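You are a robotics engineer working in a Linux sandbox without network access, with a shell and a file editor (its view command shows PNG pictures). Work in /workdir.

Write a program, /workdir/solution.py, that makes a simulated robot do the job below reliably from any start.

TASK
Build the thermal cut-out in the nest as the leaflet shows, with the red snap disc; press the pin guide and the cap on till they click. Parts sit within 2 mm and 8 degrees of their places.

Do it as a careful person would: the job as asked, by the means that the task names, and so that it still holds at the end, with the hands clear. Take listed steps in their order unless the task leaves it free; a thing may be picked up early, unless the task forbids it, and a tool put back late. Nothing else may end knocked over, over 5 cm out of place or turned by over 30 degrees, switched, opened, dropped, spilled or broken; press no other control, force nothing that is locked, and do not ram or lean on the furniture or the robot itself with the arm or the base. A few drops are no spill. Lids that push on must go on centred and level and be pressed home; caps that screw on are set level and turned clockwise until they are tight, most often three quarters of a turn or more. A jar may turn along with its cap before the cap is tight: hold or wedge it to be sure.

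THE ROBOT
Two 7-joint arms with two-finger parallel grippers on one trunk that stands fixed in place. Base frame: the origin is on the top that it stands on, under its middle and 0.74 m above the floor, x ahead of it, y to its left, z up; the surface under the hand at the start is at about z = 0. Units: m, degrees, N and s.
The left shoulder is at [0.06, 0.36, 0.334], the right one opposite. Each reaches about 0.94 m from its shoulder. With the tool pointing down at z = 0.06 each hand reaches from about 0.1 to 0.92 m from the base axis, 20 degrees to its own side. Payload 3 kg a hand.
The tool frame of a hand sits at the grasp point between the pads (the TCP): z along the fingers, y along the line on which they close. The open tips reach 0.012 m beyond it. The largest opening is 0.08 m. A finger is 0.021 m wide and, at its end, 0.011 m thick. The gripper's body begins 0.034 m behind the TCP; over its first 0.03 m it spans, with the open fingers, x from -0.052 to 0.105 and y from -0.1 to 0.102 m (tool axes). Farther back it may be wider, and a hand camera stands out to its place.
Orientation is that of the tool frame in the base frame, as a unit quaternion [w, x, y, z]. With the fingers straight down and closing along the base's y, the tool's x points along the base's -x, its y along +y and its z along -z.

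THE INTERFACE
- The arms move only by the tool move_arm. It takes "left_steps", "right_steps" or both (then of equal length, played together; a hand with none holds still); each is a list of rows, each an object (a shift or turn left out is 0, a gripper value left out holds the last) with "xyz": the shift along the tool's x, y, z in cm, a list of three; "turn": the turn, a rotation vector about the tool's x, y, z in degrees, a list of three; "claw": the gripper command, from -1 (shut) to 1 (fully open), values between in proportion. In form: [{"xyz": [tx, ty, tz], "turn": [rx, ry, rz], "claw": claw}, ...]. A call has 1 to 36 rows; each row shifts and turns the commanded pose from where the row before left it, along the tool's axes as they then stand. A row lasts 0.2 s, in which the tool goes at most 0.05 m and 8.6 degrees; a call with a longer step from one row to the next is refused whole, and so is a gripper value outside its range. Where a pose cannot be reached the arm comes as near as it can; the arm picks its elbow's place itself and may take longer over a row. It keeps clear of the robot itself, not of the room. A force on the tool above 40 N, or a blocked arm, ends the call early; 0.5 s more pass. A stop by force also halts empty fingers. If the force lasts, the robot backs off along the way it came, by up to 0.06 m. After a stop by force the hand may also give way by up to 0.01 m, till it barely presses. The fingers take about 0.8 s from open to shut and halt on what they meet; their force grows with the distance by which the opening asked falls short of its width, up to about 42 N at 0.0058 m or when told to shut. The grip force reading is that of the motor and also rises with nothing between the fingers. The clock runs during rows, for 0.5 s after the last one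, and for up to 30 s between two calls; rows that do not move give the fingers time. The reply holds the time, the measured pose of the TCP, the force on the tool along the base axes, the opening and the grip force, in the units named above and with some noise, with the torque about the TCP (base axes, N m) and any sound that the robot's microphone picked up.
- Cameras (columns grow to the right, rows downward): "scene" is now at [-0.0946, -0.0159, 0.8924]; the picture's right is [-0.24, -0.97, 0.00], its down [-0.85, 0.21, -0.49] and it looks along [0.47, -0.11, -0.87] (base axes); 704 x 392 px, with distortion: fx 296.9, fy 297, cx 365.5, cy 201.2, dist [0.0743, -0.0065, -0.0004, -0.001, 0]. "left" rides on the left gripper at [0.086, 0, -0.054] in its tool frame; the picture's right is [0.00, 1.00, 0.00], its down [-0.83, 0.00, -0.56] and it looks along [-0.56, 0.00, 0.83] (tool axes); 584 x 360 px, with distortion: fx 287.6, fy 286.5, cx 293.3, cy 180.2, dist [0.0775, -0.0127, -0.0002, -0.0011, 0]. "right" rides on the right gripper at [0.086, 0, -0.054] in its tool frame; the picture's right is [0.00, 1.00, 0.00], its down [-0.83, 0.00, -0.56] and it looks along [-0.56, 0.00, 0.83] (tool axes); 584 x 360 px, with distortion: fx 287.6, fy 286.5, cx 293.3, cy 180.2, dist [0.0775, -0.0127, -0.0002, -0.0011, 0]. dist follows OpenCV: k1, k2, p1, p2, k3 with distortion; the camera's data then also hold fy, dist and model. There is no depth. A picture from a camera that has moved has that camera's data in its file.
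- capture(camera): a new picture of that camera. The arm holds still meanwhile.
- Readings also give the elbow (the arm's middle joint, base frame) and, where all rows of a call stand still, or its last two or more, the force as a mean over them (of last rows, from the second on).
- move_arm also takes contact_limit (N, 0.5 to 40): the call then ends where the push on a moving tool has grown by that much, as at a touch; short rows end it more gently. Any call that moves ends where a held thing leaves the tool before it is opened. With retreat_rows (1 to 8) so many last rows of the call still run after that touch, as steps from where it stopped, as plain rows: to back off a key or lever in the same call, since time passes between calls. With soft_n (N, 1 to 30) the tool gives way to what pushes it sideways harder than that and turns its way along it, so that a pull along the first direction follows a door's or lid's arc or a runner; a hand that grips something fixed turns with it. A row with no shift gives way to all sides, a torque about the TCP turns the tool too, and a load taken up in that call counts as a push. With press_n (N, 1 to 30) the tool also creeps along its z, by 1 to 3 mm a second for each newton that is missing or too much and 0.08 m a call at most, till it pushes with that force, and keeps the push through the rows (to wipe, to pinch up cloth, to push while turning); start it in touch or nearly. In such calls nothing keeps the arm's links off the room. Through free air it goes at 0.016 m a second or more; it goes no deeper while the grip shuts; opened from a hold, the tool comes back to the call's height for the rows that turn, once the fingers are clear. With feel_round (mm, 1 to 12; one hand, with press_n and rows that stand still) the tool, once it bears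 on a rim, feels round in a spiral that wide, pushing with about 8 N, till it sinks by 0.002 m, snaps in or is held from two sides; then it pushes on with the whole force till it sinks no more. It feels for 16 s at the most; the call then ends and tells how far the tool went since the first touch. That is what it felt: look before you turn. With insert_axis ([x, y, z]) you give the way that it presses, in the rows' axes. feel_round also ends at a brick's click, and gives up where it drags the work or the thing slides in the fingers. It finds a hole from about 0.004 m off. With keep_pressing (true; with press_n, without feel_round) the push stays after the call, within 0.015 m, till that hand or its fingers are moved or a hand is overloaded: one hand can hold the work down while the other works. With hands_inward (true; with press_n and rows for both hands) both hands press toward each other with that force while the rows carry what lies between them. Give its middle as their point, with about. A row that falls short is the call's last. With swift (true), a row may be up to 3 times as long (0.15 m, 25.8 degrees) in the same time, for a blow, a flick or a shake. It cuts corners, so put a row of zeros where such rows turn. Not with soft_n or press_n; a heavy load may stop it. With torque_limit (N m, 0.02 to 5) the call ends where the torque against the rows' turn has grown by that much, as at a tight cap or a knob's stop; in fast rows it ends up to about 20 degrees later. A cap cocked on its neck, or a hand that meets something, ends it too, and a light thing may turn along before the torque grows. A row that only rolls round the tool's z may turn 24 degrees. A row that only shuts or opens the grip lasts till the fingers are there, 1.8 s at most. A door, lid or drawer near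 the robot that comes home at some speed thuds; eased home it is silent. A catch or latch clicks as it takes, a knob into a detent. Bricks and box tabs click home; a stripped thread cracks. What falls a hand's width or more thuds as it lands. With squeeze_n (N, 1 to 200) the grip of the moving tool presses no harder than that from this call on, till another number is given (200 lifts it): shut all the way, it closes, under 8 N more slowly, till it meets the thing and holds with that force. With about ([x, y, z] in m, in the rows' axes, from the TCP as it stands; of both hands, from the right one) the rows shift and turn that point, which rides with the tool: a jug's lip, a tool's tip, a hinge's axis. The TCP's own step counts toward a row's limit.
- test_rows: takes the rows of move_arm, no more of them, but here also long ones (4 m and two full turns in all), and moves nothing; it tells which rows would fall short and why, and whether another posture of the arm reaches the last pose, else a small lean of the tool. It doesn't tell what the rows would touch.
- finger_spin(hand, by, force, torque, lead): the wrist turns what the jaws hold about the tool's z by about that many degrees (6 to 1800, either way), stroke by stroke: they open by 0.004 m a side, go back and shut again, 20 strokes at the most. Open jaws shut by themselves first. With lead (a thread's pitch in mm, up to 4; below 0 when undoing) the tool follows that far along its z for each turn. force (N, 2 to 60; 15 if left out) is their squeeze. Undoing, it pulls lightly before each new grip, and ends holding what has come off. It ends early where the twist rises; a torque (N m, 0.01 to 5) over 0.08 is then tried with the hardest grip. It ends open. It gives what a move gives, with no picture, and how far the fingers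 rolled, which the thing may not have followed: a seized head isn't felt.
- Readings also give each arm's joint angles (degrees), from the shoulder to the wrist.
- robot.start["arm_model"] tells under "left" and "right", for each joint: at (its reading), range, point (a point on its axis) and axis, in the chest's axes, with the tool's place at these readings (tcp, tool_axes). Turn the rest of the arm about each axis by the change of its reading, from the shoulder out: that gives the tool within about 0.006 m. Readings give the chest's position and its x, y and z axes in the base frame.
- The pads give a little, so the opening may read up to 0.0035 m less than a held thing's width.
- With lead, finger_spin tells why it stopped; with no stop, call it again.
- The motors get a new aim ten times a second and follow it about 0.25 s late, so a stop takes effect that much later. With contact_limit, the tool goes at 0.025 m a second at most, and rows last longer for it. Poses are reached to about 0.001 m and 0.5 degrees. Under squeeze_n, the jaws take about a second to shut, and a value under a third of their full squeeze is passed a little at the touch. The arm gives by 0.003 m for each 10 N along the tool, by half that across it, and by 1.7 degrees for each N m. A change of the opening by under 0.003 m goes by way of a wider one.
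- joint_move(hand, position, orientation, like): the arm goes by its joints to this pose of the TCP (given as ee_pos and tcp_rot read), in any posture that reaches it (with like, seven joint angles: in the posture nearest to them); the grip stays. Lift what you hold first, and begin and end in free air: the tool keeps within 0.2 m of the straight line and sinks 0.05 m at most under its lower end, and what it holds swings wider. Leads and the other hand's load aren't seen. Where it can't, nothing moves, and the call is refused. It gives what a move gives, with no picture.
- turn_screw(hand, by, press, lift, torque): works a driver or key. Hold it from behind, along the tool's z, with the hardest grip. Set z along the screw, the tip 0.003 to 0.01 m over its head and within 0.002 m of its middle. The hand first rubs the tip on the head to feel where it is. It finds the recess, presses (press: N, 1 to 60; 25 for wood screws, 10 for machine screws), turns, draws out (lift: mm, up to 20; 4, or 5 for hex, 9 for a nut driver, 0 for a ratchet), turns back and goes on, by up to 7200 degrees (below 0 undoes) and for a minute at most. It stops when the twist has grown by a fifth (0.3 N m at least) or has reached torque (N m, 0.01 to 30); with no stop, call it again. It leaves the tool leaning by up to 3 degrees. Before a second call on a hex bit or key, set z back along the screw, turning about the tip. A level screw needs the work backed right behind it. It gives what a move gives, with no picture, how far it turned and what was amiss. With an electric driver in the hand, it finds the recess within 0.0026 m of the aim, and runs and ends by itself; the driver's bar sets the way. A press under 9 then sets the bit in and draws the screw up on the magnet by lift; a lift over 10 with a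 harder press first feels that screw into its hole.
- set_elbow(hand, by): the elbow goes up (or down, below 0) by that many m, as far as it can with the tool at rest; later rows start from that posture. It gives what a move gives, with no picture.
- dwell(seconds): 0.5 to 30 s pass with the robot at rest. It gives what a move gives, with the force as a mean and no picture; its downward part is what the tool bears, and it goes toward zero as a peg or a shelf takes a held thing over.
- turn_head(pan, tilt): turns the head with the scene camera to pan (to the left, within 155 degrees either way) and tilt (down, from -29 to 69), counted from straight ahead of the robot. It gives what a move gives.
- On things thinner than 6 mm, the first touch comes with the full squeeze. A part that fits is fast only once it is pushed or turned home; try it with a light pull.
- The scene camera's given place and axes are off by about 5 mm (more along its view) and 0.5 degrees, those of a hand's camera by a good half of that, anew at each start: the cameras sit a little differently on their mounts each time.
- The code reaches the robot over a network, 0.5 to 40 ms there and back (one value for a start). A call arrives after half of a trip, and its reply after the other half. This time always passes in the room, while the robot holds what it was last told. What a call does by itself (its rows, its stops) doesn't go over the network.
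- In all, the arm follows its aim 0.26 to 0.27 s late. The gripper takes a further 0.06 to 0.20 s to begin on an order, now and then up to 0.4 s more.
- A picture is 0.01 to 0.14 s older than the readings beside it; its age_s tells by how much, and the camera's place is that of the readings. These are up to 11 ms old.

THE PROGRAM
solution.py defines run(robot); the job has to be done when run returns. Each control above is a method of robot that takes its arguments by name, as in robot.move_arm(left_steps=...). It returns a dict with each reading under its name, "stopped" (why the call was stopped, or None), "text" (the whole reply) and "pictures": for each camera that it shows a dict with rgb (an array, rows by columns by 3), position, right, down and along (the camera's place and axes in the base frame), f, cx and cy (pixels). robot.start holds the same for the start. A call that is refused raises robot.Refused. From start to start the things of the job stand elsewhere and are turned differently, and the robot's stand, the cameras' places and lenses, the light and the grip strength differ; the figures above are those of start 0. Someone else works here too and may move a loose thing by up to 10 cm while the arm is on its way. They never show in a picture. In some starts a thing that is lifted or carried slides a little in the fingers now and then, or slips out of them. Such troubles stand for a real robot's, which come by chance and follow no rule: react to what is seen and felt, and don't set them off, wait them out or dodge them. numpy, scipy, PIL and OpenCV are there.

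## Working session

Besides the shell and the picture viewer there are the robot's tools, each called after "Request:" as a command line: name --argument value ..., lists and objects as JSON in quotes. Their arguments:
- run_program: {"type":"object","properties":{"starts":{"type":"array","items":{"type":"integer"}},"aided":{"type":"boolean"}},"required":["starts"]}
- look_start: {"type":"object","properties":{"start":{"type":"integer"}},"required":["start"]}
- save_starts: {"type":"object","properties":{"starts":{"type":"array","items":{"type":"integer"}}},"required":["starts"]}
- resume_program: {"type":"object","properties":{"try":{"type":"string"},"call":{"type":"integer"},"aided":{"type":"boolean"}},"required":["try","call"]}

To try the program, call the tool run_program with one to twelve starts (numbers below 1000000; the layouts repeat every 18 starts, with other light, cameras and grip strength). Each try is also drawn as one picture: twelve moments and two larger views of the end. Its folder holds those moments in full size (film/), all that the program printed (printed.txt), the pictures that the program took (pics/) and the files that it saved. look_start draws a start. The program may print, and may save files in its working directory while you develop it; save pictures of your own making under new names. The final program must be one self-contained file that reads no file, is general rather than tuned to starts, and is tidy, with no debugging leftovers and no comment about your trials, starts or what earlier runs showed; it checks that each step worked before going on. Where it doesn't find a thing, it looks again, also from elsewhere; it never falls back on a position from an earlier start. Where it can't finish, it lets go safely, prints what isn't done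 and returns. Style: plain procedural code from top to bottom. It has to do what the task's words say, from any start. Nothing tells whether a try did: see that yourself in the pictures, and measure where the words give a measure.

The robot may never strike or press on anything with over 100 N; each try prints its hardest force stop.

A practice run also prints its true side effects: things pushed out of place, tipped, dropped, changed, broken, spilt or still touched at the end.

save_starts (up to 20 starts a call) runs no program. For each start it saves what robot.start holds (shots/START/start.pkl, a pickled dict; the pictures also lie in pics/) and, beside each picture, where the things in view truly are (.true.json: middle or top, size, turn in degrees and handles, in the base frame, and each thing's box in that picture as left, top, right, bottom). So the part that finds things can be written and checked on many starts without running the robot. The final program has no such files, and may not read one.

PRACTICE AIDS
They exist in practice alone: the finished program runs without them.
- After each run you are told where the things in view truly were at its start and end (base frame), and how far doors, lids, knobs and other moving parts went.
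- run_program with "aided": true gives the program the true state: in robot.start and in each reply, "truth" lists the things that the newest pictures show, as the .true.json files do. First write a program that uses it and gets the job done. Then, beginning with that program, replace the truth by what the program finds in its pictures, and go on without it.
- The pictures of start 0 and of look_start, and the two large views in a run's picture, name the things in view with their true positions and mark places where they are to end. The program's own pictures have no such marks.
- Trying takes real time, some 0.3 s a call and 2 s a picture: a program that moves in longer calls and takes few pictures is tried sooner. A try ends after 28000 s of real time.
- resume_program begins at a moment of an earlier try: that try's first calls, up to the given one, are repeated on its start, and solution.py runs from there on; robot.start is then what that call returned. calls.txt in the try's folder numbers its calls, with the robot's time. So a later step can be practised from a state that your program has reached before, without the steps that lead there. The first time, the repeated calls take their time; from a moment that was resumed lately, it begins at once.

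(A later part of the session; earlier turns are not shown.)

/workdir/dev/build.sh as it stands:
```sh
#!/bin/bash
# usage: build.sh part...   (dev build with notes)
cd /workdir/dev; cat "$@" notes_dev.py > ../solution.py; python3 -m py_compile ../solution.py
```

```bash
cd /workdir; ls; ls dev; wc -l dev/p*.py solution.py; cat dev/b.sh; cat dev/fk.py
```

```text
__pycache__
dev
m1.png
m2.png
m3.png
o1.txt
o2.txt
o3.txt
ov.py
ov0.png
ov1.png
ov2.png
pics
r1.pkl
r2.pkl
runs
shots
solution.py
start0
b.sh
base.py
bd.sh
build.sh
crop.py
drop_dev.py
e1.py
e10.py
e11.py
e12.py
e2.py
e3.py
e4.py
e5.py
e6.py
e7.py
e8.py
e9.py
endtruth.py
fitdim.py
fk.py
flip_dev.py
mont.py
notes_dev.py
off.py
off2.py
p0_head.py
p1_vision.py
p2_find.py
p2b_fallen.py
p3_robot.py
p4_calib.py
p4_routes.py
p5_task.py
rep.py
rep2.py
sol_014.py
sol_018.py
sol_034.py
sol_040.py
sum.py
t1.py
t10.py
t11.py
t12.py
t13.py
t14.py
t15.py
t16.py
t17.py
t18.py
t19.py
t2.py
t20.py
t21.py
t22.py
t23.py
t24.py
t25.py
t26.py
t27.py
t28.py
t29.py
t3.py
t30.py
t31.py
t32.py
t33.py
t3b.py
t4.py
t5.py
t6.py
t7.py
t8.py
t9.py
tries.py
   138 dev/p0_head.py
   191 dev/p1_vision.py
   236 dev/p2_find.py
   102 dev/p2b_fallen.py
   132 dev/p3_robot.py
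    21 dev/p4_calib.py
   265 dev/p4_routes.py
   616 dev/p5_task.py
  1737 solution.py
  3438 total
#!/bin/bash
/workdir/dev/build.sh p0_head.py p1_vision.py p2_find.py p2b_fallen.py p3_robot.py p4_routes.py p5_task.py
import pickle,numpy as np,re,glob,sys
from scipy.spatial.transform import Rotation as R
M=pickle.load(open('/workdir/shots/8/start.pkl','rb'))['arm_model']
def fk(hand,q):
    m=M[hand]; T=np.eye(4); pts=[]
    for a,p,ax,v in zip(m['at'],m['point'],m['axis'],q):
        S=np.eye(4); S[:3,:3]=R.from_rotvec(np.array(ax)*np.radians(v-a)).as_matrix(); S[:3,3]=p-S[:3,:3]@p
        T=T@S; pts.append(T[:3,:3]@p+T[:3,3])
    pts.append(T[:3,:3]@m['tcp']+T[:3,3])
    return 1000*(np.array(pts)+[0,0,0.334])
if __name__=='__main__':
  np.set_printoptions(precision=0,suppress=True,linewidth=200)
  for f in sum((sorted(glob.glob(f'/workdir/runs/{r}*/log.txt')) for r in sys.argv[1:]),[]):
    L=open(f).read().split('\n')
    for a,b in zip(L,L[1:]):
        m=re.match(r'\[\d+ (\d+)s.*joint move (\w+) (\[.*\])',a); n=re.match(r'\[\d+ (\d+)s.*now (\[.*\])',b)
        if m and n:
            q0,q1=np.array(eval(m[3])),np.array(eval(n[2]))
            P=np.array([fk(m[2],q0+(q1-q0)*s) for s in np.linspace(0,1,21)])
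            print(f[14:26],m[2][0],q0,q1[:3],'dt',int(n[1])-int(m[1]),'sink',(min(P[0,-1,2],P[-1,-1,2])-P[:,-1,2].min()).round(),'max x',P[:,:,0].max().round())
```

```bash
cd /workdir; cat dev/p0_head.py; cat dev/p3_robot.py
```

```text
"""Assemble the thermal cut-out in its nest.

Order: ceramic body, two terminal blocks, contact bridge, pin guide, red snap disc, sensing cap.
Lengths are in mm and angles in degrees; a pose is a 4 x 4 matrix in the robot's base frame.
"""
import itertools

import cv2
import numpy as np
from scipy.spatial.transform import Rotation


# ---------------------------------------------------------------- geometry

def frame(position=(0, 0, 0), yaw=0.0):
    """A level pose."""
    return motion([*position, 0, 0, yaw])


def motion(step):
    """The pose given by a shift and a rotation vector."""
    pose = np.eye(4)
    pose[:3, :3] = Rotation.from_rotvec(step[3:6], degrees=True).as_matrix()
    pose[:3, 3] = step[:3]
    return pose


def difference(start, end):
    """Shift and rotation vector from one pose to another, in the axes of the first."""
    step = invert(start) @ end
    return np.r_[step[:3, 3], Rotation.from_matrix(step[:3, :3]).as_rotvec(degrees=True)]


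def invert(pose):
    return np.linalg.inv(pose)


def apply(pose, points):
    return np.asarray(points, float) @ pose[:3, :3].T + pose[:3, 3]


def shifted(pose, shift):
    """The pose moved along the base axes."""
    return frame(shift) @ pose


def yaw_of(pose):
    return np.degrees(np.arctan2(-pose[0, 1], pose[1, 1]))


def heading_of(pose):
    """The yaw of a pose that may be tipped, taken from the more level of its x and y axes."""
    return yaw_of(pose) if abs(pose[2, 1]) <= abs(pose[2, 0]) else yaw_of(pose @ frame(yaw=90)) - 90


def wrap(angle, period=360.0):
    return (angle + period / 2) % period - period / 2


def apart(pose, other):
    """Distance between two poses across the table."""
    return np.linalg.norm(pose[:2, 3] - other[:2, 3])


# ---------------------------------------------------------------- shapes of the parts

def box(x0, x1, y0, y1, z0, z1, solid=True):
    return solid, 'box', (min(x0, x1), max(x0, x1), min(y0, y1), max(y0, y1), z0, z1)


def cylinder(x, y, radius, z0, z1, solid=True):
    return solid, 'cylinder', (x, y, radius, z0, z1)


def half_body(s):
    return [box(-22.9, 22.9, s * 13.1, s * 19.9, 6, 18), box(-6.8, 6.8, s * 5.9, s * 12.6, 6, 15.7),
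            box(17.1, 22.9, s * 4.7, s * 13.1, 6, 18), box(-17.1, -22.9, s * 4.7, s * 13.1, 6, 18),
            cylinder(s * 18.5, s * 16.1, 1.9, 18, 20.5)]


SHAPES = {
    'nest': [box(-55, 55, -40, 40, 0, 21), box(-34.8, 34.8, -20.8, 20.8, 16, 21, False)],
    'body': [box(-33.9, 33.9, -19.9, 19.9, 0, 6)] + half_body(1) + half_body(-1),
    'terminal': [box(2.1, 11.9, -5.9, 5.9, 0, 12), box(-5, 2.1, -4, 4, 0, 8),
                 box(-11.8, -5, -5.9, 5.9, 0, 6), cylinder(7, 0, 3.4, 12, 14)],
    'bridge': [box(-15.9, 15.9, -4.9, 4.9, 0, 2.9), cylinder(0, 0, 3.9, 2.9, 12.8)],
    'guide': [box(-22.9, 22.9, -19.9, 19.9, 0, 8), cylinder(0, 0, 18.3, 8, 12.5),
              cylinder(0, 0, 15.5, 8, 12.5, False), cylinder(0, 0, 4.9, 0, 8, False),
              cylinder(18.5, 16.2, 2.6, 0, 8, False), cylinder(-18.5, -16.2, 2.6, 0, 8, False)],
    'disc': [cylinder(0, 0, 15, 0, 8), cylinder(0, 0, 10.4, 7, 8, False)],
    'cap': [cylinder(0, 0, 20.6, 0, 10.9), cylinder(0, 0, 19.2, 0, 12.1)],
}
SHAPES['spare disc'] = SHAPES['disc']

# The turn after which a part looks the same again; 0 for a round one.
PERIOD = {'nest': 180, 'body': 180, 'terminal': 360, 'bridge': 180, 'guide': 180,
          'disc': 0, 'cap': 0, 'spare disc': 0}


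def inside(shape, points):
    x, y, z = points[..., 0], points[..., 1], points[..., 2]
    result = np.zeros(x.shape, bool)
    for solid, form, d in shape:
        hit = (z > d[-2]) & (z < d[-1])
        if form == 'box':
            hit &= (x > d[0]) & (x < d[1]) & (y > d[2]) & (y < d[3])
        else:
            hit &= (x - d[0]) ** 2 + (y - d[1]) ** 2 < d[2] ** 2
        result = result | hit if solid else result & ~hit
    return result


def creases(shape):
    """Points about 1 mm apart on the sharp edges of a shape, with the edges' directions."""
    axes, rows = np.eye(3), []
    for _, form, d in shape:
        if form == 'cylinder':
            angle = np.linspace(0, 2 * np.pi, 2 * int(3.2 * d[2]), endpoint=False)
            out = np.c_[np.cos(angle), np.sin(angle), 0 * angle]
            for z in d[3:]:
                rows.append(np.c_[out * d[2] + [d[0], d[1], z], np.cross(axes[2], out), out, 0 * out + axes[2]])
            continue
        limits = np.reshape(d, (3, 2))
        for a, b, c in ((0, 1, 2), (1, 2, 0), (2, 0, 1)):
            count = int(limits[a, 1] - limits[a, 0] - 1)
            for i, j in ((0, 0), (0, 1), (1, 0), (1, 1)):
                points = np.zeros((max(count, 0), 3))
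                points[:, a] = limits[a].mean() + np.arange(len(points)) - (count - 1) / 2
                points[:, b], points[:, c] = limits[b, i], limits[c, j]
                rows.append(np.c_[points, np.tile(axes[[a, b, c]].ravel(), (len(points), 1))])
    rows = np.vstack(rows)
    filled = sum(inside(shape, rows[:, :3] + i * rows[:, 6:9] + j * rows[:, 9:]).astype(int)
                 for i in (-0.15, 0.15) for j in (-0.15, 0.15))
    return rows[filled % 2 == 1, :6]


EDGES = {kind: creases(shape) for kind, shape in SHAPES.items()}



# ---------------------------------------------------------------- moving the arms

HANDS = ('left', 'right')
SIDE = {'left': 1, 'right': -1}
DOWN = np.diag([-1.0, 1.0, -1.0, 1.0])
TIP = 12.1

# What is known during a run: the robot, its last reply, the hands' aims and cameras, and the things on the table.
world = {}


def ask(control, **arguments):
    reply = getattr(world['robot'], control)(**arguments)
    if 'left_ee_pos' in reply:
        world['reply'] = reply
    if any(sound in str(reply.get('heard')) for sound in ('snap', 'click')):
        world['clicked'] = True
    if 'pop' in str(reply.get('heard')):
        world['popped'] = True
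    note_reply(control, arguments, reply)
    return reply


def tool_pose(hand):
    w, x, y, z = world['reply'][hand + '_tcp_rot']
    pose = frame(1000 * np.array(world['reply'][hand + '_ee_pos']))
    pose[:3, :3] = Rotation.from_quat([x, y, z, w]).as_matrix()
    return pose


def opening(hand):
    return 1000 * world['reply'][hand + '_opening']


def pointing_down(position, yaw=0.0, lean=0.0):
    """A tool pose with the fingers down; a lean about the line on which they close lifts the camera's side."""
    return frame(position, yaw) @ motion([0, 0, 0, 0, lean, 0]) @ DOWN


def easy_yaw(hand, spot):
    """The tool's yaw over a spot on the table when the wrist is in the middle of its range."""
    x, y = spot - ARM_FEET[hand]
    return np.degrees(np.arctan2(y, x)) - 45 * SIDE[hand]


def wrist_yaw(hand, pose):
    """The tool's yaw, counted in the turn that the wrist can make at this place."""
    middle = easy_yaw(hand, pose[:2, 3])
    return middle + wrap(yaw_of(pose) - middle)


def path(hand, stations, step=45.0, turn=8.0):
    """Poses along straight lines through the stations, the first one included."""
    poses = stations[:1]
    for start, end in zip(stations, stations[1:]):
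        shift, spin = end[:3, 3] - start[:3, 3], wrist_yaw(hand, end) - wrist_yaw(hand, start)
        rest = difference(start, frame(yaw=-spin) @ end)[3:]
        count = int(np.ceil(max(np.linalg.norm(shift) / step, (abs(spin) + np.linalg.norm(rest)) / turn) - 1e-6))
        for share in np.arange(1, count + 1) / count:
            pose = frame(yaw=share * spin) @ start @ motion([0, 0, 0, *(share * rest)])
            pose[:3, 3] = start[:3, 3] + share * shift
            poses.append(pose)
    return poses


def rows_along(poses):
    steps = [difference(start, end) for start, end in zip(poses, poses[1:])]
    return [{'xyz': (step[:3] / 10).tolist(), 'turn': step[3:].tolist()} for step in steps]


def rehearse(hand, stations):
    """What the robot says of a way through these stations from where the hand is; nothing moves."""
    rows = rows_along(path(hand, [world['aim'][hand]] + stations, 400.0, 120.0))
    try:
        text = ask('test_rows', **{hand + '_steps': rows or [{}]})['text']
    except world['robot'].Refused:
        return 'too long, it would fall short'
    note_test(hand, text, stations[-1])
    return text


def move(hand, stations, step=45.0, **options):
    """Moves a hand through the stations; tells whether it got there without a stop."""
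    poses = path(hand, [world['aim'][hand]] + stations, step)
    for first in range(0, len(poses) - 1, 36):
        part = poses[first:first + 37]
        reply = ask('move_arm', **{hand + '_steps': rows_along(part)}, **options)
        miss = difference(tool_pose(hand), part[-1])
        if reply['stopped'] or np.linalg.norm(miss[:3]) > 12 or np.linalg.norm(miss[3:]) > 4:
            world['aim'][hand] = tool_pose(hand)
            return False
        world['aim'][hand] = part[-1]
    return True


def settle(hand, target, tolerance=0.35):
    """Brings the tool's measured pose onto a target close by. A hop frees the joints, which stick in tiny moves."""
    move(hand, [target], 10.0)
    for attempt in range(6):
        miss = difference(tool_pose(hand), target)
        if (np.abs(miss) <= tolerance * np.array([1, 1, 2, 1.5, 1.5, 1.5])).all():
            break
        world['aim'][hand] = target @ invert(motion((0.6 if attempt else 1.0) * miss))
        move(hand, [shifted(target, (0, 0, 3)), target], 10.0)
    note('   settled', attempt, difference(tool_pose(hand), target))


def raise_by(hand, height, step=20.0):
    return move(hand, [shifted(world['aim'][hand], (0, 0, height))], step)


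def set_fingers(hand, width, squeeze=200):
    ask('move_arm', **{hand + '_steps': [{'claw': float(np.clip(width / 40 - 1, -1, 1))}, {}, {}]}, squeeze_n=squeeze)


def finger_boxes(width):
    """The tapering fingers at this opening, as the low and high corners of boxes in the tool's frame."""
    boxes = [[(-10.5, width / 2, TIP - back), (10.5, width / 2 + 12.5 + 0.46 * back, TIP - front)]
             for front, back in itertools.pairwise((0, 4, 9, 14, 20, 30, 46))]
    return np.sort(np.vstack([boxes, np.multiply(boxes, (1, -1, 1))]), axis=1)


def look(hand, blockers=()):
    """A picture from a hand at rest."""
    ask('dwell', seconds=0.5)
    view = make_view(ask('capture', camera=hand)['pictures'][hand], tool_pose(hand) @ world['mount'][hand])
    view.update(hand=hand, tool=tool_pose(hand), fingers=finger_boxes(opening(hand)), blockers=list(blockers),
                table=world['table'].get(hand))
    note_view(view)
    return view
```

```bash
cd /workdir; cat dev/p4_routes.py
```

```text
# ---------------------------------------------------------------- keeping clear of things

# The gripper's body, the box on its back, the camera and the wrist, as corners of boxes in the tool's frame.
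HAND_BOXES = np.array([[(-28, -103, -110), (28, 103, -34)], [(-53, -20, -85), (-28, 20, -40)],
                       [(28, -20, -100), (106, 20, -56)], [(66, -20, -56), (86, 20, -41)],
                       [(86, -20, -56), (96, 20, -48)], [(-55, -55, -260), (55, 55, -110)]], float)

# The room that the fingers and what they hold need on a journey.
LOAD_BOX = np.array([[(-36, -45, -34), (36, 45, 22)]], float)

# Points on the axes of the arms' feet and of the mast, with the distance that a hand keeps from them.
POSTS = [(np.array([(*foot, z) for foot in ARM_FEET.values() for z in range(0, 91, 15)]), 98),
         (np.array([(0, 0, z) for z in range(0, 400, 15)], float), 32)]


def obstacles(left_out=None):
    """Points on all that stands on the table."""
    clouds = [apply(thing['pose'], EDGES[thing['kind']][::2, :3])
              for thing in world['loose'] + world['built'] if thing is not left_out]
    if world['built']:
        clouds.append(apply(world['built'][0]['pose'], [(x, y, 4) for x in (-72, -63, 63, 72) for y in range(-12, 13, 4)]))
    if world['leaflet'] is not None:
        face = [((LEAFLET_LEAN - 0.02) * z - 4, y, z) for z in np.linspace(0, LEAFLET_HEIGHT, 34)
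                for y in np.linspace(-LEAFLET_WIDTH / 2 - 16, LEAFLET_WIDTH / 2 + 16, 46)]
        clouds.append(apply(world['leaflet'], face))
    clouds += [np.c_[world['clutter'], np.full(len(world['clutter']), z)] for z in (5, 30, 55, 80)]
    return np.vstack(clouds)


def distance_to(boxes, tool, points, reach):
    """How near any of the points comes to boxes that ride with the tool, or the reach if none comes nearer."""
    local, boxes = apply(invert(tool), points), np.array(boxes)
    local = local[((local > boxes.min((0, 1)) - reach) & (local < boxes.max((0, 1)) + reach)).all(1)]
    return np.linalg.norm(local - local.clip(boxes[:, :1], boxes[:, 1:]), axis=2).min(initial=reach)


def lowest_point(boxes, tool):
    return tool[2, 3] + (boxes * tool[2, :3]).min(1).sum(1).min()


def near_wall(tool):
    """Whether the hand reaches farther than the back of the leaflet, where the wall may be."""
    farthest = tool[0, 3] + (HAND_BOXES * tool[0, :3]).max(1).sum(1).max()
    return world['leaflet'] is not None and farthest > world['leaflet'][0, 3] + LEAFLET_DEPTH


def clearance(tool, fingers, points):
    """How near a hand with these fingers comes to any of the points; 0 if it meets the table, the wall or the robot."""
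    if (lowest_point(HAND_BOXES, tool) < 4 or near_wall(tool)
            or any(distance_to(HAND_BOXES, tool, axis, radius) < radius for axis, radius in POSTS)):
        return 0.0
    return min(distance_to(boxes, tool, points, 30.0) for boxes in (fingers, HAND_BOXES))


def at_height(pose, z):
    return shifted(pose, (0, 0, z - pose[2, 3]))


def routes(hand, start, end, left_out=None):
    """Lists of stations that lead up, across and down to the end with the hand clear of everything."""
    points = obstacles(left_out)
    top = max([24.0] + [apply(thing['pose'], EDGES[thing['kind']][:, :3])[:, 2].max() for thing in world['built']])
    aside = np.array([np.clip(min(start[0, 3], end[0, 3]), 250, 300), (start[1, 3] + end[1, 3]) / 2])
    for height in (top + 34, 170, 330):
        up, over = (at_height(pose, max(height, pose[2, 3])) for pose in (start, end))
        ways = [[up, over]]
        for place in (aside, start[:2, 3], end[:2, 3]):
            via = [*place, max(up[2, 3], over[2, 3])]
            ways.append([up, shifted(up, via - up[:3, 3]), shifted(over, via - over[:3, 3]), over])
        for way in ways:
            if all(clearance(pose, LOAD_BOX, points) > 9 for pose in path(hand, way, 25.0, 12.0)):
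                yield way + [end]


def find_route(hand, end, left_out=None, before=()):
    """The stations of a clear route that the arm can follow, beginning with those given; None if there is none."""
    for way in routes(hand, before[-1] if before else world['aim'][hand], end, left_out):
        verdict = rehearse(hand, [*before, *way])
        if 'fall short' not in verdict:
            return [*before, *way]
        if 'no clear posture' in verdict:
            break
    return None


def travel(hand, end, left_out=None):
    """Takes a hand to a pose by a clear route; tells whether it got there."""
    way = find_route(hand, end, left_out)
    return way is not None and move(hand, way)


def twisted(hand, limit=60):
    """Whether the arm has wandered from its upright posture, its elbow swung out by more than the limit."""
    joints = world['reply'][hand + '_joint angles']
    return abs(joints[2]) > limit or abs(joints[0]) > 115


def unfold(hand):
    """Frees an arm that finds no route: the hand rises, and leaves its shoulder where it is folded up close to it."""
    outward = world['aim'][hand][:2, 3] - ARM_FEET[hand]
    radius = np.linalg.norm(outward)
    shift = outward / radius * np.clip(370 - radius, 0, 100)
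    note('unfold', hand, pp(world['aim'][hand]), shift)
    move(hand, [shifted(world['aim'][hand], (*shift, max(150 - world['aim'][hand][2, 3], 20)))], 5.0, contact_limit=10)
    raise_by(hand, max(360 - world['aim'][hand][2, 3], 0))


def take_posture(hand, place, joints):
    """Brings the hand to a place, pointing down, with the arm's joints near these angles."""
    note('joint move', hand, world['reply'][hand + '_joint angles'])
    try:
        ask('joint_move', hand=hand, position=(place[:3, 3] / 1000).tolist(), orientation=[0, 0, 1, 0], like=joints)
    except world['robot'].Refused as refusal:
        print(f'The {hand} arm could not be set upright: {refusal}')
    world['aim'][hand] = tool_pose(hand)
    note('   now', world['reply'][hand + '_joint angles'])


def untwist(hand):
    """Turns a twisted shoulder back at a place where the upper arm can stand plumb, so that the hand hardly swings."""
    place = pointing_down((370, -90 * SIDE[hand], 340))
    if travel(hand, place):
        note('untwist', hand, world['reply'][hand + '_joint angles'])
        ask('set_elbow', hand=hand, by=0.3)
        take_posture(hand, place, [55, 0, 0, 118, 0, 62, 55])


def park(hand, busy=(0, 0)):
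    """Takes a hand up and out of the way, farther out if it would hang over a busy spot, and sets its arm upright."""
    place = pointing_down((360, 420 * SIDE[hand], 360))
    if np.linalg.norm(place[:2, 3] - busy) < 140:
        place = shifted(place, (20, 200 * SIDE[hand], 0))
    if apart(world['aim'][hand], place) > 30 and not travel(hand, place):
        unfold(hand)
        travel(hand, place)
    if twisted(hand):
        untwist(hand)
        travel(hand, place)
    if twisted(hand, 20) or apart(world['aim'][hand], place) > 30:
        take_posture(hand, place, [-20, -40, 0, 150, 0, 68, -20])


def make_room_for(hand, spot=(0, 0)):
    park(HANDS[1 - HANDS.index(hand)], spot)


# ---------------------------------------------------------------- surveying the table

# Tool places, yaws and leans from which the left hand surveys the table; the right one takes their mirror images.
# The later rounds are for things that the first doesn't show.
SURVEY_ROUNDS = [[((395, 170, 295), 0, 25), ((231, 160, 287), 0, 34)],
                 [((400, 330, 310), 0, 34), ((400, 20, 300), 0, 34), ((260, 120, 295), -70, 10)],
                 [((300, 60, 300), -120, 5), ((350, 300, 300), -20, 34), ((415, 200, 305), 0, 30)]]


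def survey_pictures(hand, spots):
    """A hand's pictures of its half of the table, and of the other half if it has the only working camera."""
    make_room_for(hand)
    set_fingers(hand, 0)
    views = []
    for side in (SIDE[hand],) if len(world['sighted']) > 1 else (SIDE[hand], -SIDE[hand]):
        for (x, y, z), yaw, lean in spots:
            if travel(hand, pointing_down((x, y * side, z), yaw * side, lean)):
                views.append(look(hand))
    if views and hand not in world['table']:
        world['table'][hand] = table_tint(views)
        for view in views:
            view['table'] = world['table'][hand]
    return views


def overlap(thing, other):
    """Whether the middle of one thing lies within the outline of another."""
    return any((np.abs(apply(invert(a['pose']), b['pose'][:3, 3])[:2]) < EDGES[a['kind']][:, :2].max(0) + 6).all()
               for a, b in ((thing, other), (other, thing)))


def choose_things(candidates, wanted):
    """The most credible candidates for the wanted kinds; those near the nest are preferred."""
    def merit(thing):
        far = world['built'] and apart(thing['pose'], world['built'][0]['pose']) > 340
        doubted = any(kind == thing['kind'] and apart(pose, thing['pose']) < 12 for kind, pose in world['mistaken'])
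        return thing['credit'] * (0.6 if far else 1.0) * (0.6 if doubted else 1.0)

    chosen = []
    for thing in sorted(candidates, key=merit, reverse=True):
        count = sum(other['kind'] == thing['kind'] for other in chosen)
        if count < wanted.count(thing['kind']) and merit(thing) > 0.3:
            if not any(overlap(thing, other) for other in chosen + world['built'][:1]):
                chosen.append(thing)
    return chosen


def survey(wanted):
    """Looks over the table, from more and more places, till it has found things of all the wanted kinds."""
    views, sightings = [], []
    for spots in SURVEY_ROUNDS:
        new = [view for hand in world['sighted'] for view in survey_pictures(hand, spots)]
        views += new
        leaflet = find_leaflet(views)
        world['leaflet'] = world['leaflet'] if leaflet is None else leaflet
        sightings += [found for view in new for found in find_parts(view, set(wanted), world['leaflet'])]
        things = choose_things(merge_sightings(sightings, views, world['leaflet']), wanted)
        note('survey', [(t['kind'], pp(t['pose'])[[0, 1, 3]].round().tolist(), round(t['credit'], 2)) for t in things])
        if sum(thing['kind'] != 'spare disc' for thing in things) == len(wanted) - wanted.count('spare disc'):
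            break
    if world['built']:
        world['clutter'] = find_clutter(views, world['leaflet'], things + world['built'])
    return things


def fit_camera(views, given, nest, depth):
    """Fits a camera's pose on its hand and the nest's pose to pictures of the empty nest.
    The fit begins with the camera this much farther along its view than given."""
    free = np.eye(6)[[0, 1, 5]]
    sigmas, total = np.array([3, 3, 7, 0.4, 0.4, 0.4, 30, 30, 30.0]), depth * np.eye(9)[2]
    for view in views:
        view['camera'] = view['tool'] @ given @ motion(total[:6])
    fits = [locate(view, 'nest', nest, 16, 4)[0] for view in views]
    for reach, width in ((3, 5), (3, 0.75), (3, 0.75), (2, 0.5), (2, 0.5)):
        matches = [match_edges(view, 'nest', pose, reach) for view, pose in zip(views, fits)]

        def residuals(step):
            mount, pose = given @ motion((total + step)[:6]), nest @ motion((total + step)[6:] @ free)
            return np.concatenate([((project(view, apply(pose, points), view['tool'] @ mount) - targets) * normals).sum(1)
                                   for view, (points, targets, normals, _, _) in zip(views, matches)])

        total = total + robust_step(residuals, np.concatenate([m[3] for m in matches]) / 3, sigmas, total, width)
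        fits = [nest @ motion(total[6:] @ free)] * len(views)
        for view in views:
            view['camera'] = view['tool'] @ given @ motion(total[:6])
    return given @ motion(total[:6]), fits[0], min(edge_score(view, 'nest', fits[0]) for view in views)


def look_round(hand, spot, offsets):
    """Pictures of a spot on the table from four sides, with the tool at these offsets from it."""
    make_room_for(hand, spot)
    set_fingers(hand, 80)
    outward = spot - ARM_FEET[hand]
    views = []
    for turn, offset in zip((-120, -40, 40, 120), offsets):
        yaw = easy_yaw(hand, spot) + turn * SIDE[hand]
        place = apply(frame((*spot, 0), yaw), offset)
        for extra in (0, 40, 80):
            if travel(hand, pointing_down(place + [*(extra * outward / np.linalg.norm(outward)), extra], yaw)):
                views.append(look(hand))
                break
    return views


def calibrate(hand, nest):
    """Looks at the nest from several sides to learn how the hand's camera really sits; tells whether that worked."""
    for offsets, enough in (([(10, 30, 110), (-20, -60, 180), (10, 20, 80), (-30, 50, 140)], 0.42),
                            ([(-20, -30, 150), (10, 25, 100), (-10, 50, 170), (10, -20, 90)], 0.35)):
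        views = look_round(hand, nest['pose'][:2, 3], offsets)
        if len(views) > 1:
            fits = [fit_camera(views, world['mount'][hand], nest['pose'], depth) for depth in range(-18, 19, 6)]
            mount, pose, score = max(fits, key=lambda fit: fit[2])
            note('calibrated', hand, len(views), difference(np.eye(4), mount), pp(pose), score)
            if score > enough:
                world['mount'][hand], nest['pose'] = mount, pose
                return True
    return False
```

```bash
cd /workdir; sed -n 1,330p dev/p5_task.py
```

```text
# ---------------------------------------------------------------- planning a grip

ORDER = ['body', 'terminal', 'terminal', 'bridge', 'guide', 'disc', 'cap']
FLAT_SIDED = ('body', 'terminal', 'guide')
SNAPS_ON = ('guide', 'cap')
SPARE_OPENING = 8

# For each part: the fingertips' place on it, and the turns and widths at which it can be gripped.
GRIPS = {
    'body': ((0, 0, 8), [(0, 40), (180, 40), (90, 46), (270, 46)]),
    'terminal': ((13.5, 0, 2), [(0, 12), (180, 12)]),
    'bridge': ((0, 0, 7), [(turn, 8) for turn in range(0, 360, 15)]),
    'guide': ((0, 0, 3.5), [(0, 40), (180, 40), (90, 46), (270, 46)]),
    'disc': ((0, 0, 5), [(turn, 30) for turn in range(0, 360, 15)]),
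    'cap': ((0, 0, 3), [(turn, 41) for turn in range(0, 360, 15)]),
}

# Leans of the hand for getting at a part that is hemmed in, and how far off its middle the fingertips go.
SIDE_GRIPS = [(0, 0), (0, 12), (20, 0), (20, 4), (35, 0), (35, 6), (45, 0), (45, 7), (-12, 0), (-22, -4), (-22, 0),
              (-22, 5), (-26, 7), (-30, -5), (-30, 0), (-30, 3), (-30, 5), (-33, 1.5), (-33, 3), (-33, 4.5)]

# For each part: the part that carries it, its seat on that one, and three heights over the seat: where it meets
# its guides, where it may be let go, and where the hand aims. The cap is kept off its catch till it is pressed.
SEATS = {
    'body': ('nest', (0, 0, 16), 5, 1.5, -2), 'terminal': ('body', (21.5, 0, 6), 12, 3.0, -2),
    'bridge': ('body', (0, 0, 12), 6, 0.8, -2), 'guide': ('body', (0, 0, 18), 5, 3.0, -2),
    'disc': ('guide', (0, 0, 8), 4.5, 1.5, -2), 'cap': ('guide', (0, 0, 8), 8.5, 5.2, 2.6),
}


def height_of(kind):
    return EDGES[kind][:, 2].max()


def lies_flat(pose):
    """Whether a part in this pose stands upright on the table."""
    return pose[2, 2] > np.cos(np.radians(9)) and pose[2, 3] < 3


def carrier_of(kind):
    return next(thing for thing in world['built'] if thing['kind'] == SEATS[kind][0])


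def free_seats(kind):
    """The poses, on the part that carries it, which a part may take."""
    seats = [frame(yaw=turn) @ frame(SEATS[kind][1]) for turn in range(0, 360, 180 if PERIOD[kind] else 30)]
    taken = [thing['pose'] for thing in world['built'] if thing['kind'] == kind]
    return [seat for seat in seats if all(apart(carrier_of(kind)['pose'] @ seat, pose) > 10 for pose in taken)]


def strain(hand, tool):
    """A cost that grows as a pose nears the limits of the arm's reach or of its wrist, or one that has failed."""
    radius, roll = np.linalg.norm(tool[:2, 3] - ARM_FEET[hand]), abs(wrist_yaw(hand, tool) - easy_yaw(hand, tool[:2, 3]))
    failures = sum(other == hand and np.abs(difference(pose, tool)).max() < 10 for other, pose in world['failed'])
    return max(375 - radius, 0) / 20 + max(radius - 600, 0) / 60 + roll / 150 + max(roll - 140, 0) / 5 + failures


def room_to_grip(tool, width, points):
    return min(clearance(tool, finger_boxes(width + extra), points) for extra in (0, SPARE_OPENING))


def grip_options(thing, pose):
    """Ways to take a loose part from this pose straight to a seat, the best first."""
    kind, points, options = thing['kind'], obstacles(thing), []
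    tips, turns = GRIPS[kind]
    for turn, width in turns:
        grip = pointing_down(np.add(tips, (0, 0, TIP)), turn)
        room = room_to_grip(pose @ grip, width, points)
        for seat in free_seats(kind) if room > 1.5 else []:
            placed = carrier_of(kind)['pose'] @ seat @ grip
            for hand in world['sighted'] if clearance(placed, finger_boxes(width + 5), points) > 0.4 else []:
                cost = 12 / room + strain(hand, pose @ grip) + strain(hand, placed) + (turn % 180 > 0) * bool(PERIOD[kind])
                options.append({'hand': hand, 'grip': grip, 'down': grip, 'width': width, 'seat': seat, 'cost': cost})
    return sorted(options, key=lambda option: option['cost'])


def standing_grip(kind, grip):
    """The tool's pose, over a place on the table, in which it stands a part up that it holds with this grip, and
    the tilt that the part keeps because the hand can lean no further. One that is upside down is first set on its
    side, or else moved as it is. None if none of this can be done."""
    axis = np.cross(grip[:3, 2], (0, 0, -1))
    for tilt in (0, 10, 20, 30) + (90, 100, 180) * bool(grip[2, 2] > 0.5):
        back = motion([0, 0, 0, *(tilt * axis / (np.linalg.norm(axis) + 1e-9))])
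        low = min(apply(back, EDGES[kind][:, :3])[:, 2].min(), lowest_point(finger_boxes(20), back @ grip) - 0.5)
        tool = shifted(back @ grip, (0, 0, -low))
        if lowest_point(HAND_BOXES, tool) > 4:
            return tool, tilt
    return None


def grasp_across(kind, cloud, level, lean, offset):
    """Tool pose and width for a grip on a part's cloud of points, with the fingertips at the height of a level frame
    and closing along its y axis. None if the pads would not reach down to the widest part of what is between them,
    or not well over the middle of a round part, which would be squeezed out."""
    tips = level @ pointing_down((-offset, 0, 10 * abs(np.sin(np.radians(lean)))), 0, lean)
    x, y, beyond = apply(invert(tips), cloud).T
    between, gripped = (np.abs(x) < 11) & (beyond < 1), (np.abs(x) < 9) & (beyond < (-2 if PERIOD[kind] else -3))
    if not gripped.any() or np.ptp(y[gripped]) < (0.8 * np.ptp(y[between]) if PERIOD[kind] else np.ptp(y) - 0.1):
        return None
    across = y[apply(invert(level), cloud)[:, 2] > -1]
    return tips @ frame((0, (across.min() + across.max()) / 2, -TIP)), np.ptp(across)


def side_grips(thing, turns):
    """Ways to get hold of a loose part just to move it, with one of these turns and leaning if need be; the best first."""
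    kind, pose, points, options = thing['kind'], thing['pose'], obstacles(thing), []
    cloud = apply(pose, EDGES[kind][:, :3])
    middle, bottom = (cloud.min(0) + cloud.max(0))[:2] / 2, cloud[:, 2].min()
    for turn, (lean, offset) in itertools.product(turns, SIDE_GRIPS):
        for lift in np.arange(1.5, 30, 3) if offset < 10 or kind in FLAT_SIDED else []:
            grasp = grasp_across(kind, cloud, frame((*middle, bottom + lift), heading_of(pose) + turn), lean, offset)
            standing = grasp and standing_grip(kind, invert(pose) @ grasp[0])
            room = room_to_grip(*grasp, points) if standing and grasp[1] < 70 else 0
            if room > 1.5:
                (tool, width), (down, tilt) = grasp, standing
                askew = 2 * (turn % 90 > 0 and kind in FLAT_SIDED) + 6 * abs(pose[:3, 2] @ tool[:3, 1])
                cost = 12 / room + abs(lean) / 15 + abs(offset) / 5 + askew + width / 40 + lift / 6 + tilt / 10
                options += [{'hand': hand, 'grip': invert(pose) @ tool, 'down': down, 'width': width,
                             'cost': cost + strain(hand, tool) + 100 * (hand not in world['sighted'])} for hand in HANDS]
            if room > 4:
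                break
    return sorted(options, key=lambda option: option['cost'])


def free_places(thing):
    """Poses on the open table from which a part can be taken to its seat, each with the cost of that."""
    points, nest = obstacles(thing)[:, :2], world['built'][0]['pose']
    spots = [np.array([x, nest[1, 3] + y]) for x in range(160, 381, 20) for y in range(-220, 221, 20)]
    spots.sort(key=lambda spot: np.linalg.norm(spot - thing['pose'][:2, 3]) / 30 + max(abs(spot[1]) - 150, 0) / 4
               + max(240 - spot[0], 0) / 8 - min(np.linalg.norm(points - spot, axis=1).min(), 60))
    chosen = []
    for spot in spots[:60]:
        if len(chosen) < 4 and all(np.linalg.norm(spot - other) > 70 for other in chosen):
            chosen.append(spot)
    places = [frame((*spot, 0), heading_of(thing['pose']) + turn) for spot in chosen
              for turn in ((0, 50, -50, 100, -100) if PERIOD[thing['kind']] else (0,))]
    return [(place, options[0]['cost']) for place in places if (options := grip_options(thing, place))]


def places_for(hand, grip, places, points):
    """Those of the free places where a hand with this grip has room to put the part, the best first."""
    ranked = sorted(places, key=lambda entry: entry[1] + strain(hand, entry[0] @ grip))
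    return [place for place, _ in ranked if clearance(place @ grip, finger_boxes(60), points) > 6]


def reachable(thing, options, count):
    """Of each hand's best options those that its arm can get to, with the route there."""
    for hand in dict.fromkeys(option['hand'] for option in options):
        make_room_for(hand, thing['pose'][:2, 3])
        for option in [option for option in options if option['hand'] == hand][:count]:
            there = find_route(hand, thing['pose'] @ option['grip'], thing)
            if there:
                yield option, there


def plan_grip(thing):
    """The best way to take a loose part to a seat that an arm can really follow; None if there is none."""
    for option, there in reachable(thing, grip_options(thing, thing['pose']), 16):
        if find_route(option['hand'], carrier_of(thing['kind'])['pose'] @ option['seat'] @ option['grip'], thing, there):
            note('plan', thing['kind'], option['hand'], pp(there[-1]), 'cost', option['cost'])
            return option
    return None


def plan_move_aside(thing):
    """A way to take a part from where it is hemmed in to the open table; None if there is none."""
    places = free_places(thing)
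    for turns in (range(0, 360, 15), [turn for turn in range(0, 360, 5) if turn % 15]):
        for option, there in reachable(thing, side_grips(thing, turns), 30):
            for place in places_for(option['hand'], option['down'], places, obstacles(thing))[:4]:
                if find_route(option['hand'], place @ option['down'], thing, there):
                    note('plan aside', thing['kind'], option['hand'], pp(there[-1]), 'to', pp(place), 'cost', option['cost'])
                    return dict(option, place=place)
    return None


# ---------------------------------------------------------------- picking a part up

def blockers(things):
    return [(SHAPES[thing['kind']], thing['pose']) for thing in things]


def without(things, thing):
    return [other for other in things if other is not thing]


def nearest_turn(kind, pose, former):
    """Of the poses in which a part looks the same, the one turned most like the former."""
    turn = wrap(yaw_of(pose) - yaw_of(former))
    return pose @ frame(yaw=(wrap(turn, PERIOD[kind]) if PERIOD[kind] else 0) - turn)


def mislay(hand, thing):
    """Forgets how a part lies and notes where to search for it."""
    world['loose'] = without(world['loose'], thing)
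    world['mislaid'][thing['kind']] = hand, [thing['pose'][:2, 3]]


def update_loose(view, thing):
    """Renews the places of a part and its neighbours from a picture; tells whether the part was seen."""
    missing = []
    for other in world['loose']:
        shown = in_picture(view, project(view, other['pose'][:3, 3]), 30)
        if other is thing or shown and lies_flat(other['pose']) and apart(other['pose'], thing['pose']) < 120:
            pose, score = locate(view, other['kind'], other['pose'], 6, 180 if other['kind'] == 'terminal' else 14)
            note('   seen', other['kind'], pp(pose), 'moved', apart(pose, other['pose']), 'score', score, credibility(view, other['kind'], pose, score))
            if credibility(view, other['kind'], pose, score) > 0.4:
                other['pose'] = pose
            else:
                missing.append(other)
    for other in list(missing):
        kind = other['kind']
        sightings = [{'kind': kind, 'pose': pose, 'credit': score}
                     for _, pose, score in find_parts(view, [kind], world['leaflet'], other['pose'], 130)]
        sightings = [sighting for sighting in sightings if sighting['credit'] > 0.4
                     and not any(overlap(sighting, known) for known in without(world['loose'], other))]
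        for sighting in choose_things(sightings, [kind]):
            note('   found again', kind, pp(sighting['pose']), sighting['credit'])
            other['pose'] = nearest_turn(kind, sighting['pose'], other['pose'])
            missing = without(missing, other)
    return all(other is not thing for other in missing)


def look_for(hand, thing, yaw):
    """Looks at a loose part from above, and from higher up if it is not there; tells whether it was seen."""
    for z, lean in ((130, 0), (290, 20)):
        spots = (apply(frame(thing['pose'][:3, 3], yaw), (-back, 0, z)) for back in (0, 50, 100))
        if any(travel(hand, pointing_down(spot, yaw, lean * share)) for spot, share in zip(spots, (1, 0.5, 0))):
            if update_loose(look(hand), thing):
                return True
    world['mistaken'].append((thing['kind'], thing['pose']))
    mislay(hand, thing)
    return False


def pose_in_hand(kind, tool, pose):
    """Where a part that stood at this pose sits in the tool's frame once the pads have centred and squared it."""
    held = invert(tool) @ pose
    if kind in FLAT_SIDED:
        held[:3, :3] = frame(yaw=-wrap(np.degrees(np.arctan2(held[1, 0], held[0, 0])), 90))[:3, :3] @ held[:3, :3]
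    held[1, 3] = 0
    return held


def can_check(hand, pose):
    """Whether one picture from this hand tells the place of a part that lies thus."""
    return hand in world['sighted'] and lies_flat(pose)


def hover(thing, option):
    """Brings the open fingers just over a loose part, whose place is checked on the way where that can be done.
    Gives their height over the grip, or None if the grip has to be planned anew."""
    hand, kind, grip, planned = option['hand'], thing['kind'], option['grip'], thing['pose']
    set_fingers(hand, option['width'] + SPARE_OPENING)
    if can_check(hand, planned) and not look_for(hand, thing, yaw_of(planned @ grip)):
        return None
    change, tool = difference(planned, thing['pose']), thing['pose'] @ grip
    if np.linalg.norm(change[:2]) > 6 or abs(change[5]) > 8:
        return None
    height = apply(planned, EDGES[kind][:, :3])[:, 2].max() + 7 - lowest_point(finger_boxes(0), tool)
    if not (travel(hand, shifted(tool, (0, 0, height + 20)), thing)
            and move(hand, [shifted(tool, (0, 0, height))], 5.0, contact_limit=4)):
        return None
    if can_check(hand, planned):
        pose, score = locate(look(hand, blockers(world['built'])), kind, thing['pose'], 3, 5)
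        note('hover', kind, pp(pose), difference(thing['pose'], pose), score)
        if score < 0.35:
            return None
        thing['pose'] = pose
    settle(hand, shifted(thing['pose'] @ grip, (0, 0, height)), 0.6)
    return height


def pick_up(thing, option):
    """Grips a loose part; tells whether the hand holds it."""
    height = hover(thing, option)
    if height is None:
        return False
    hand, kind, pose = option['hand'], thing['kind'], thing['pose']
    if move(hand, [shifted(world['aim'][hand], (0, 0, 3 - height))], 3.0, contact_limit=3):
        world['aim'][hand] = tool_pose(hand)
        if move(hand, [pose @ option['grip']], 1.5, contact_limit=3):
            settle(hand, pose @ option['grip'], 0.45)
    if tool_pose(hand)[2, 3] < (pose @ option['grip'])[2, 3] + 1.5:
        set_fingers(hand, 0)
        note('gripped', kind, 'opening', opening(hand), difference(pose @ option['grip'], tool_pose(hand)))
        if -4 < opening(hand) - option['width'] < 2 or 'place' in option and opening(hand) > 3:
            world['loose'] = without(world['loose'], thing)
            world['holding'] = dict(option, kind=kind, origin=pose, held=pose_in_hand(kind, tool_pose(hand), pose))
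            if not lies_flat(pose):
                raise_by(hand, 45, 10.0)
            return True
        set_fingers(hand, option['width'] + SPARE_OPENING)
    note('not gripped', kind, difference(pose @ option['grip'], tool_pose(hand)))
    raise_by(hand, height + 10)
    if not can_check(hand, pose):
        mislay(hand, thing)
    return False


# ---------------------------------------------------------------- putting a part down

def still_held():
    """Whether anything is left between the fingers of the hand that carries a part.
    If it is gone, spots along its way are noted for the search."""
    holding = world['holding']
    if holding and opening(holding['hand']) < 3:
        note('LOST', holding['kind'], pp(holding['origin']), pp(tool_pose(holding['hand'])))
        print(f'The {holding["kind"]} has slipped from the fingers.')
        start, end = holding['origin'][:2, 3], tool_pose(holding['hand'])[:2, 3]
        count = int(np.linalg.norm(end - start) / 120) + 1
        world['mislaid'][holding['kind']] = holding['hand'], np.linspace(start, end, 2 * count + 1)[1::2]
        world['holding'] = None
    return world['holding'] is not None


def release():
    holding, world['holding'] = world['holding'], None
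    set_fingers(holding['hand'], holding['width'] + 6)
    raise_by(holding['hand'], 30, 10.0)


def set_down(place):
    """Puts the held part on the table at this place; tells whether the hand is empty then."""
    kind, hand, grip = (world['holding'][key] for key in ('kind', 'hand', 'down'))
    if travel(hand, shifted(place @ grip, (0, 0, 14))) and still_held():
        move(hand, [shifted(place @ grip, (0, 0, -3))], 1.0, contact_limit=2.5)
        note('set down', kind, difference(place @ grip, tool_pose(hand)))
```

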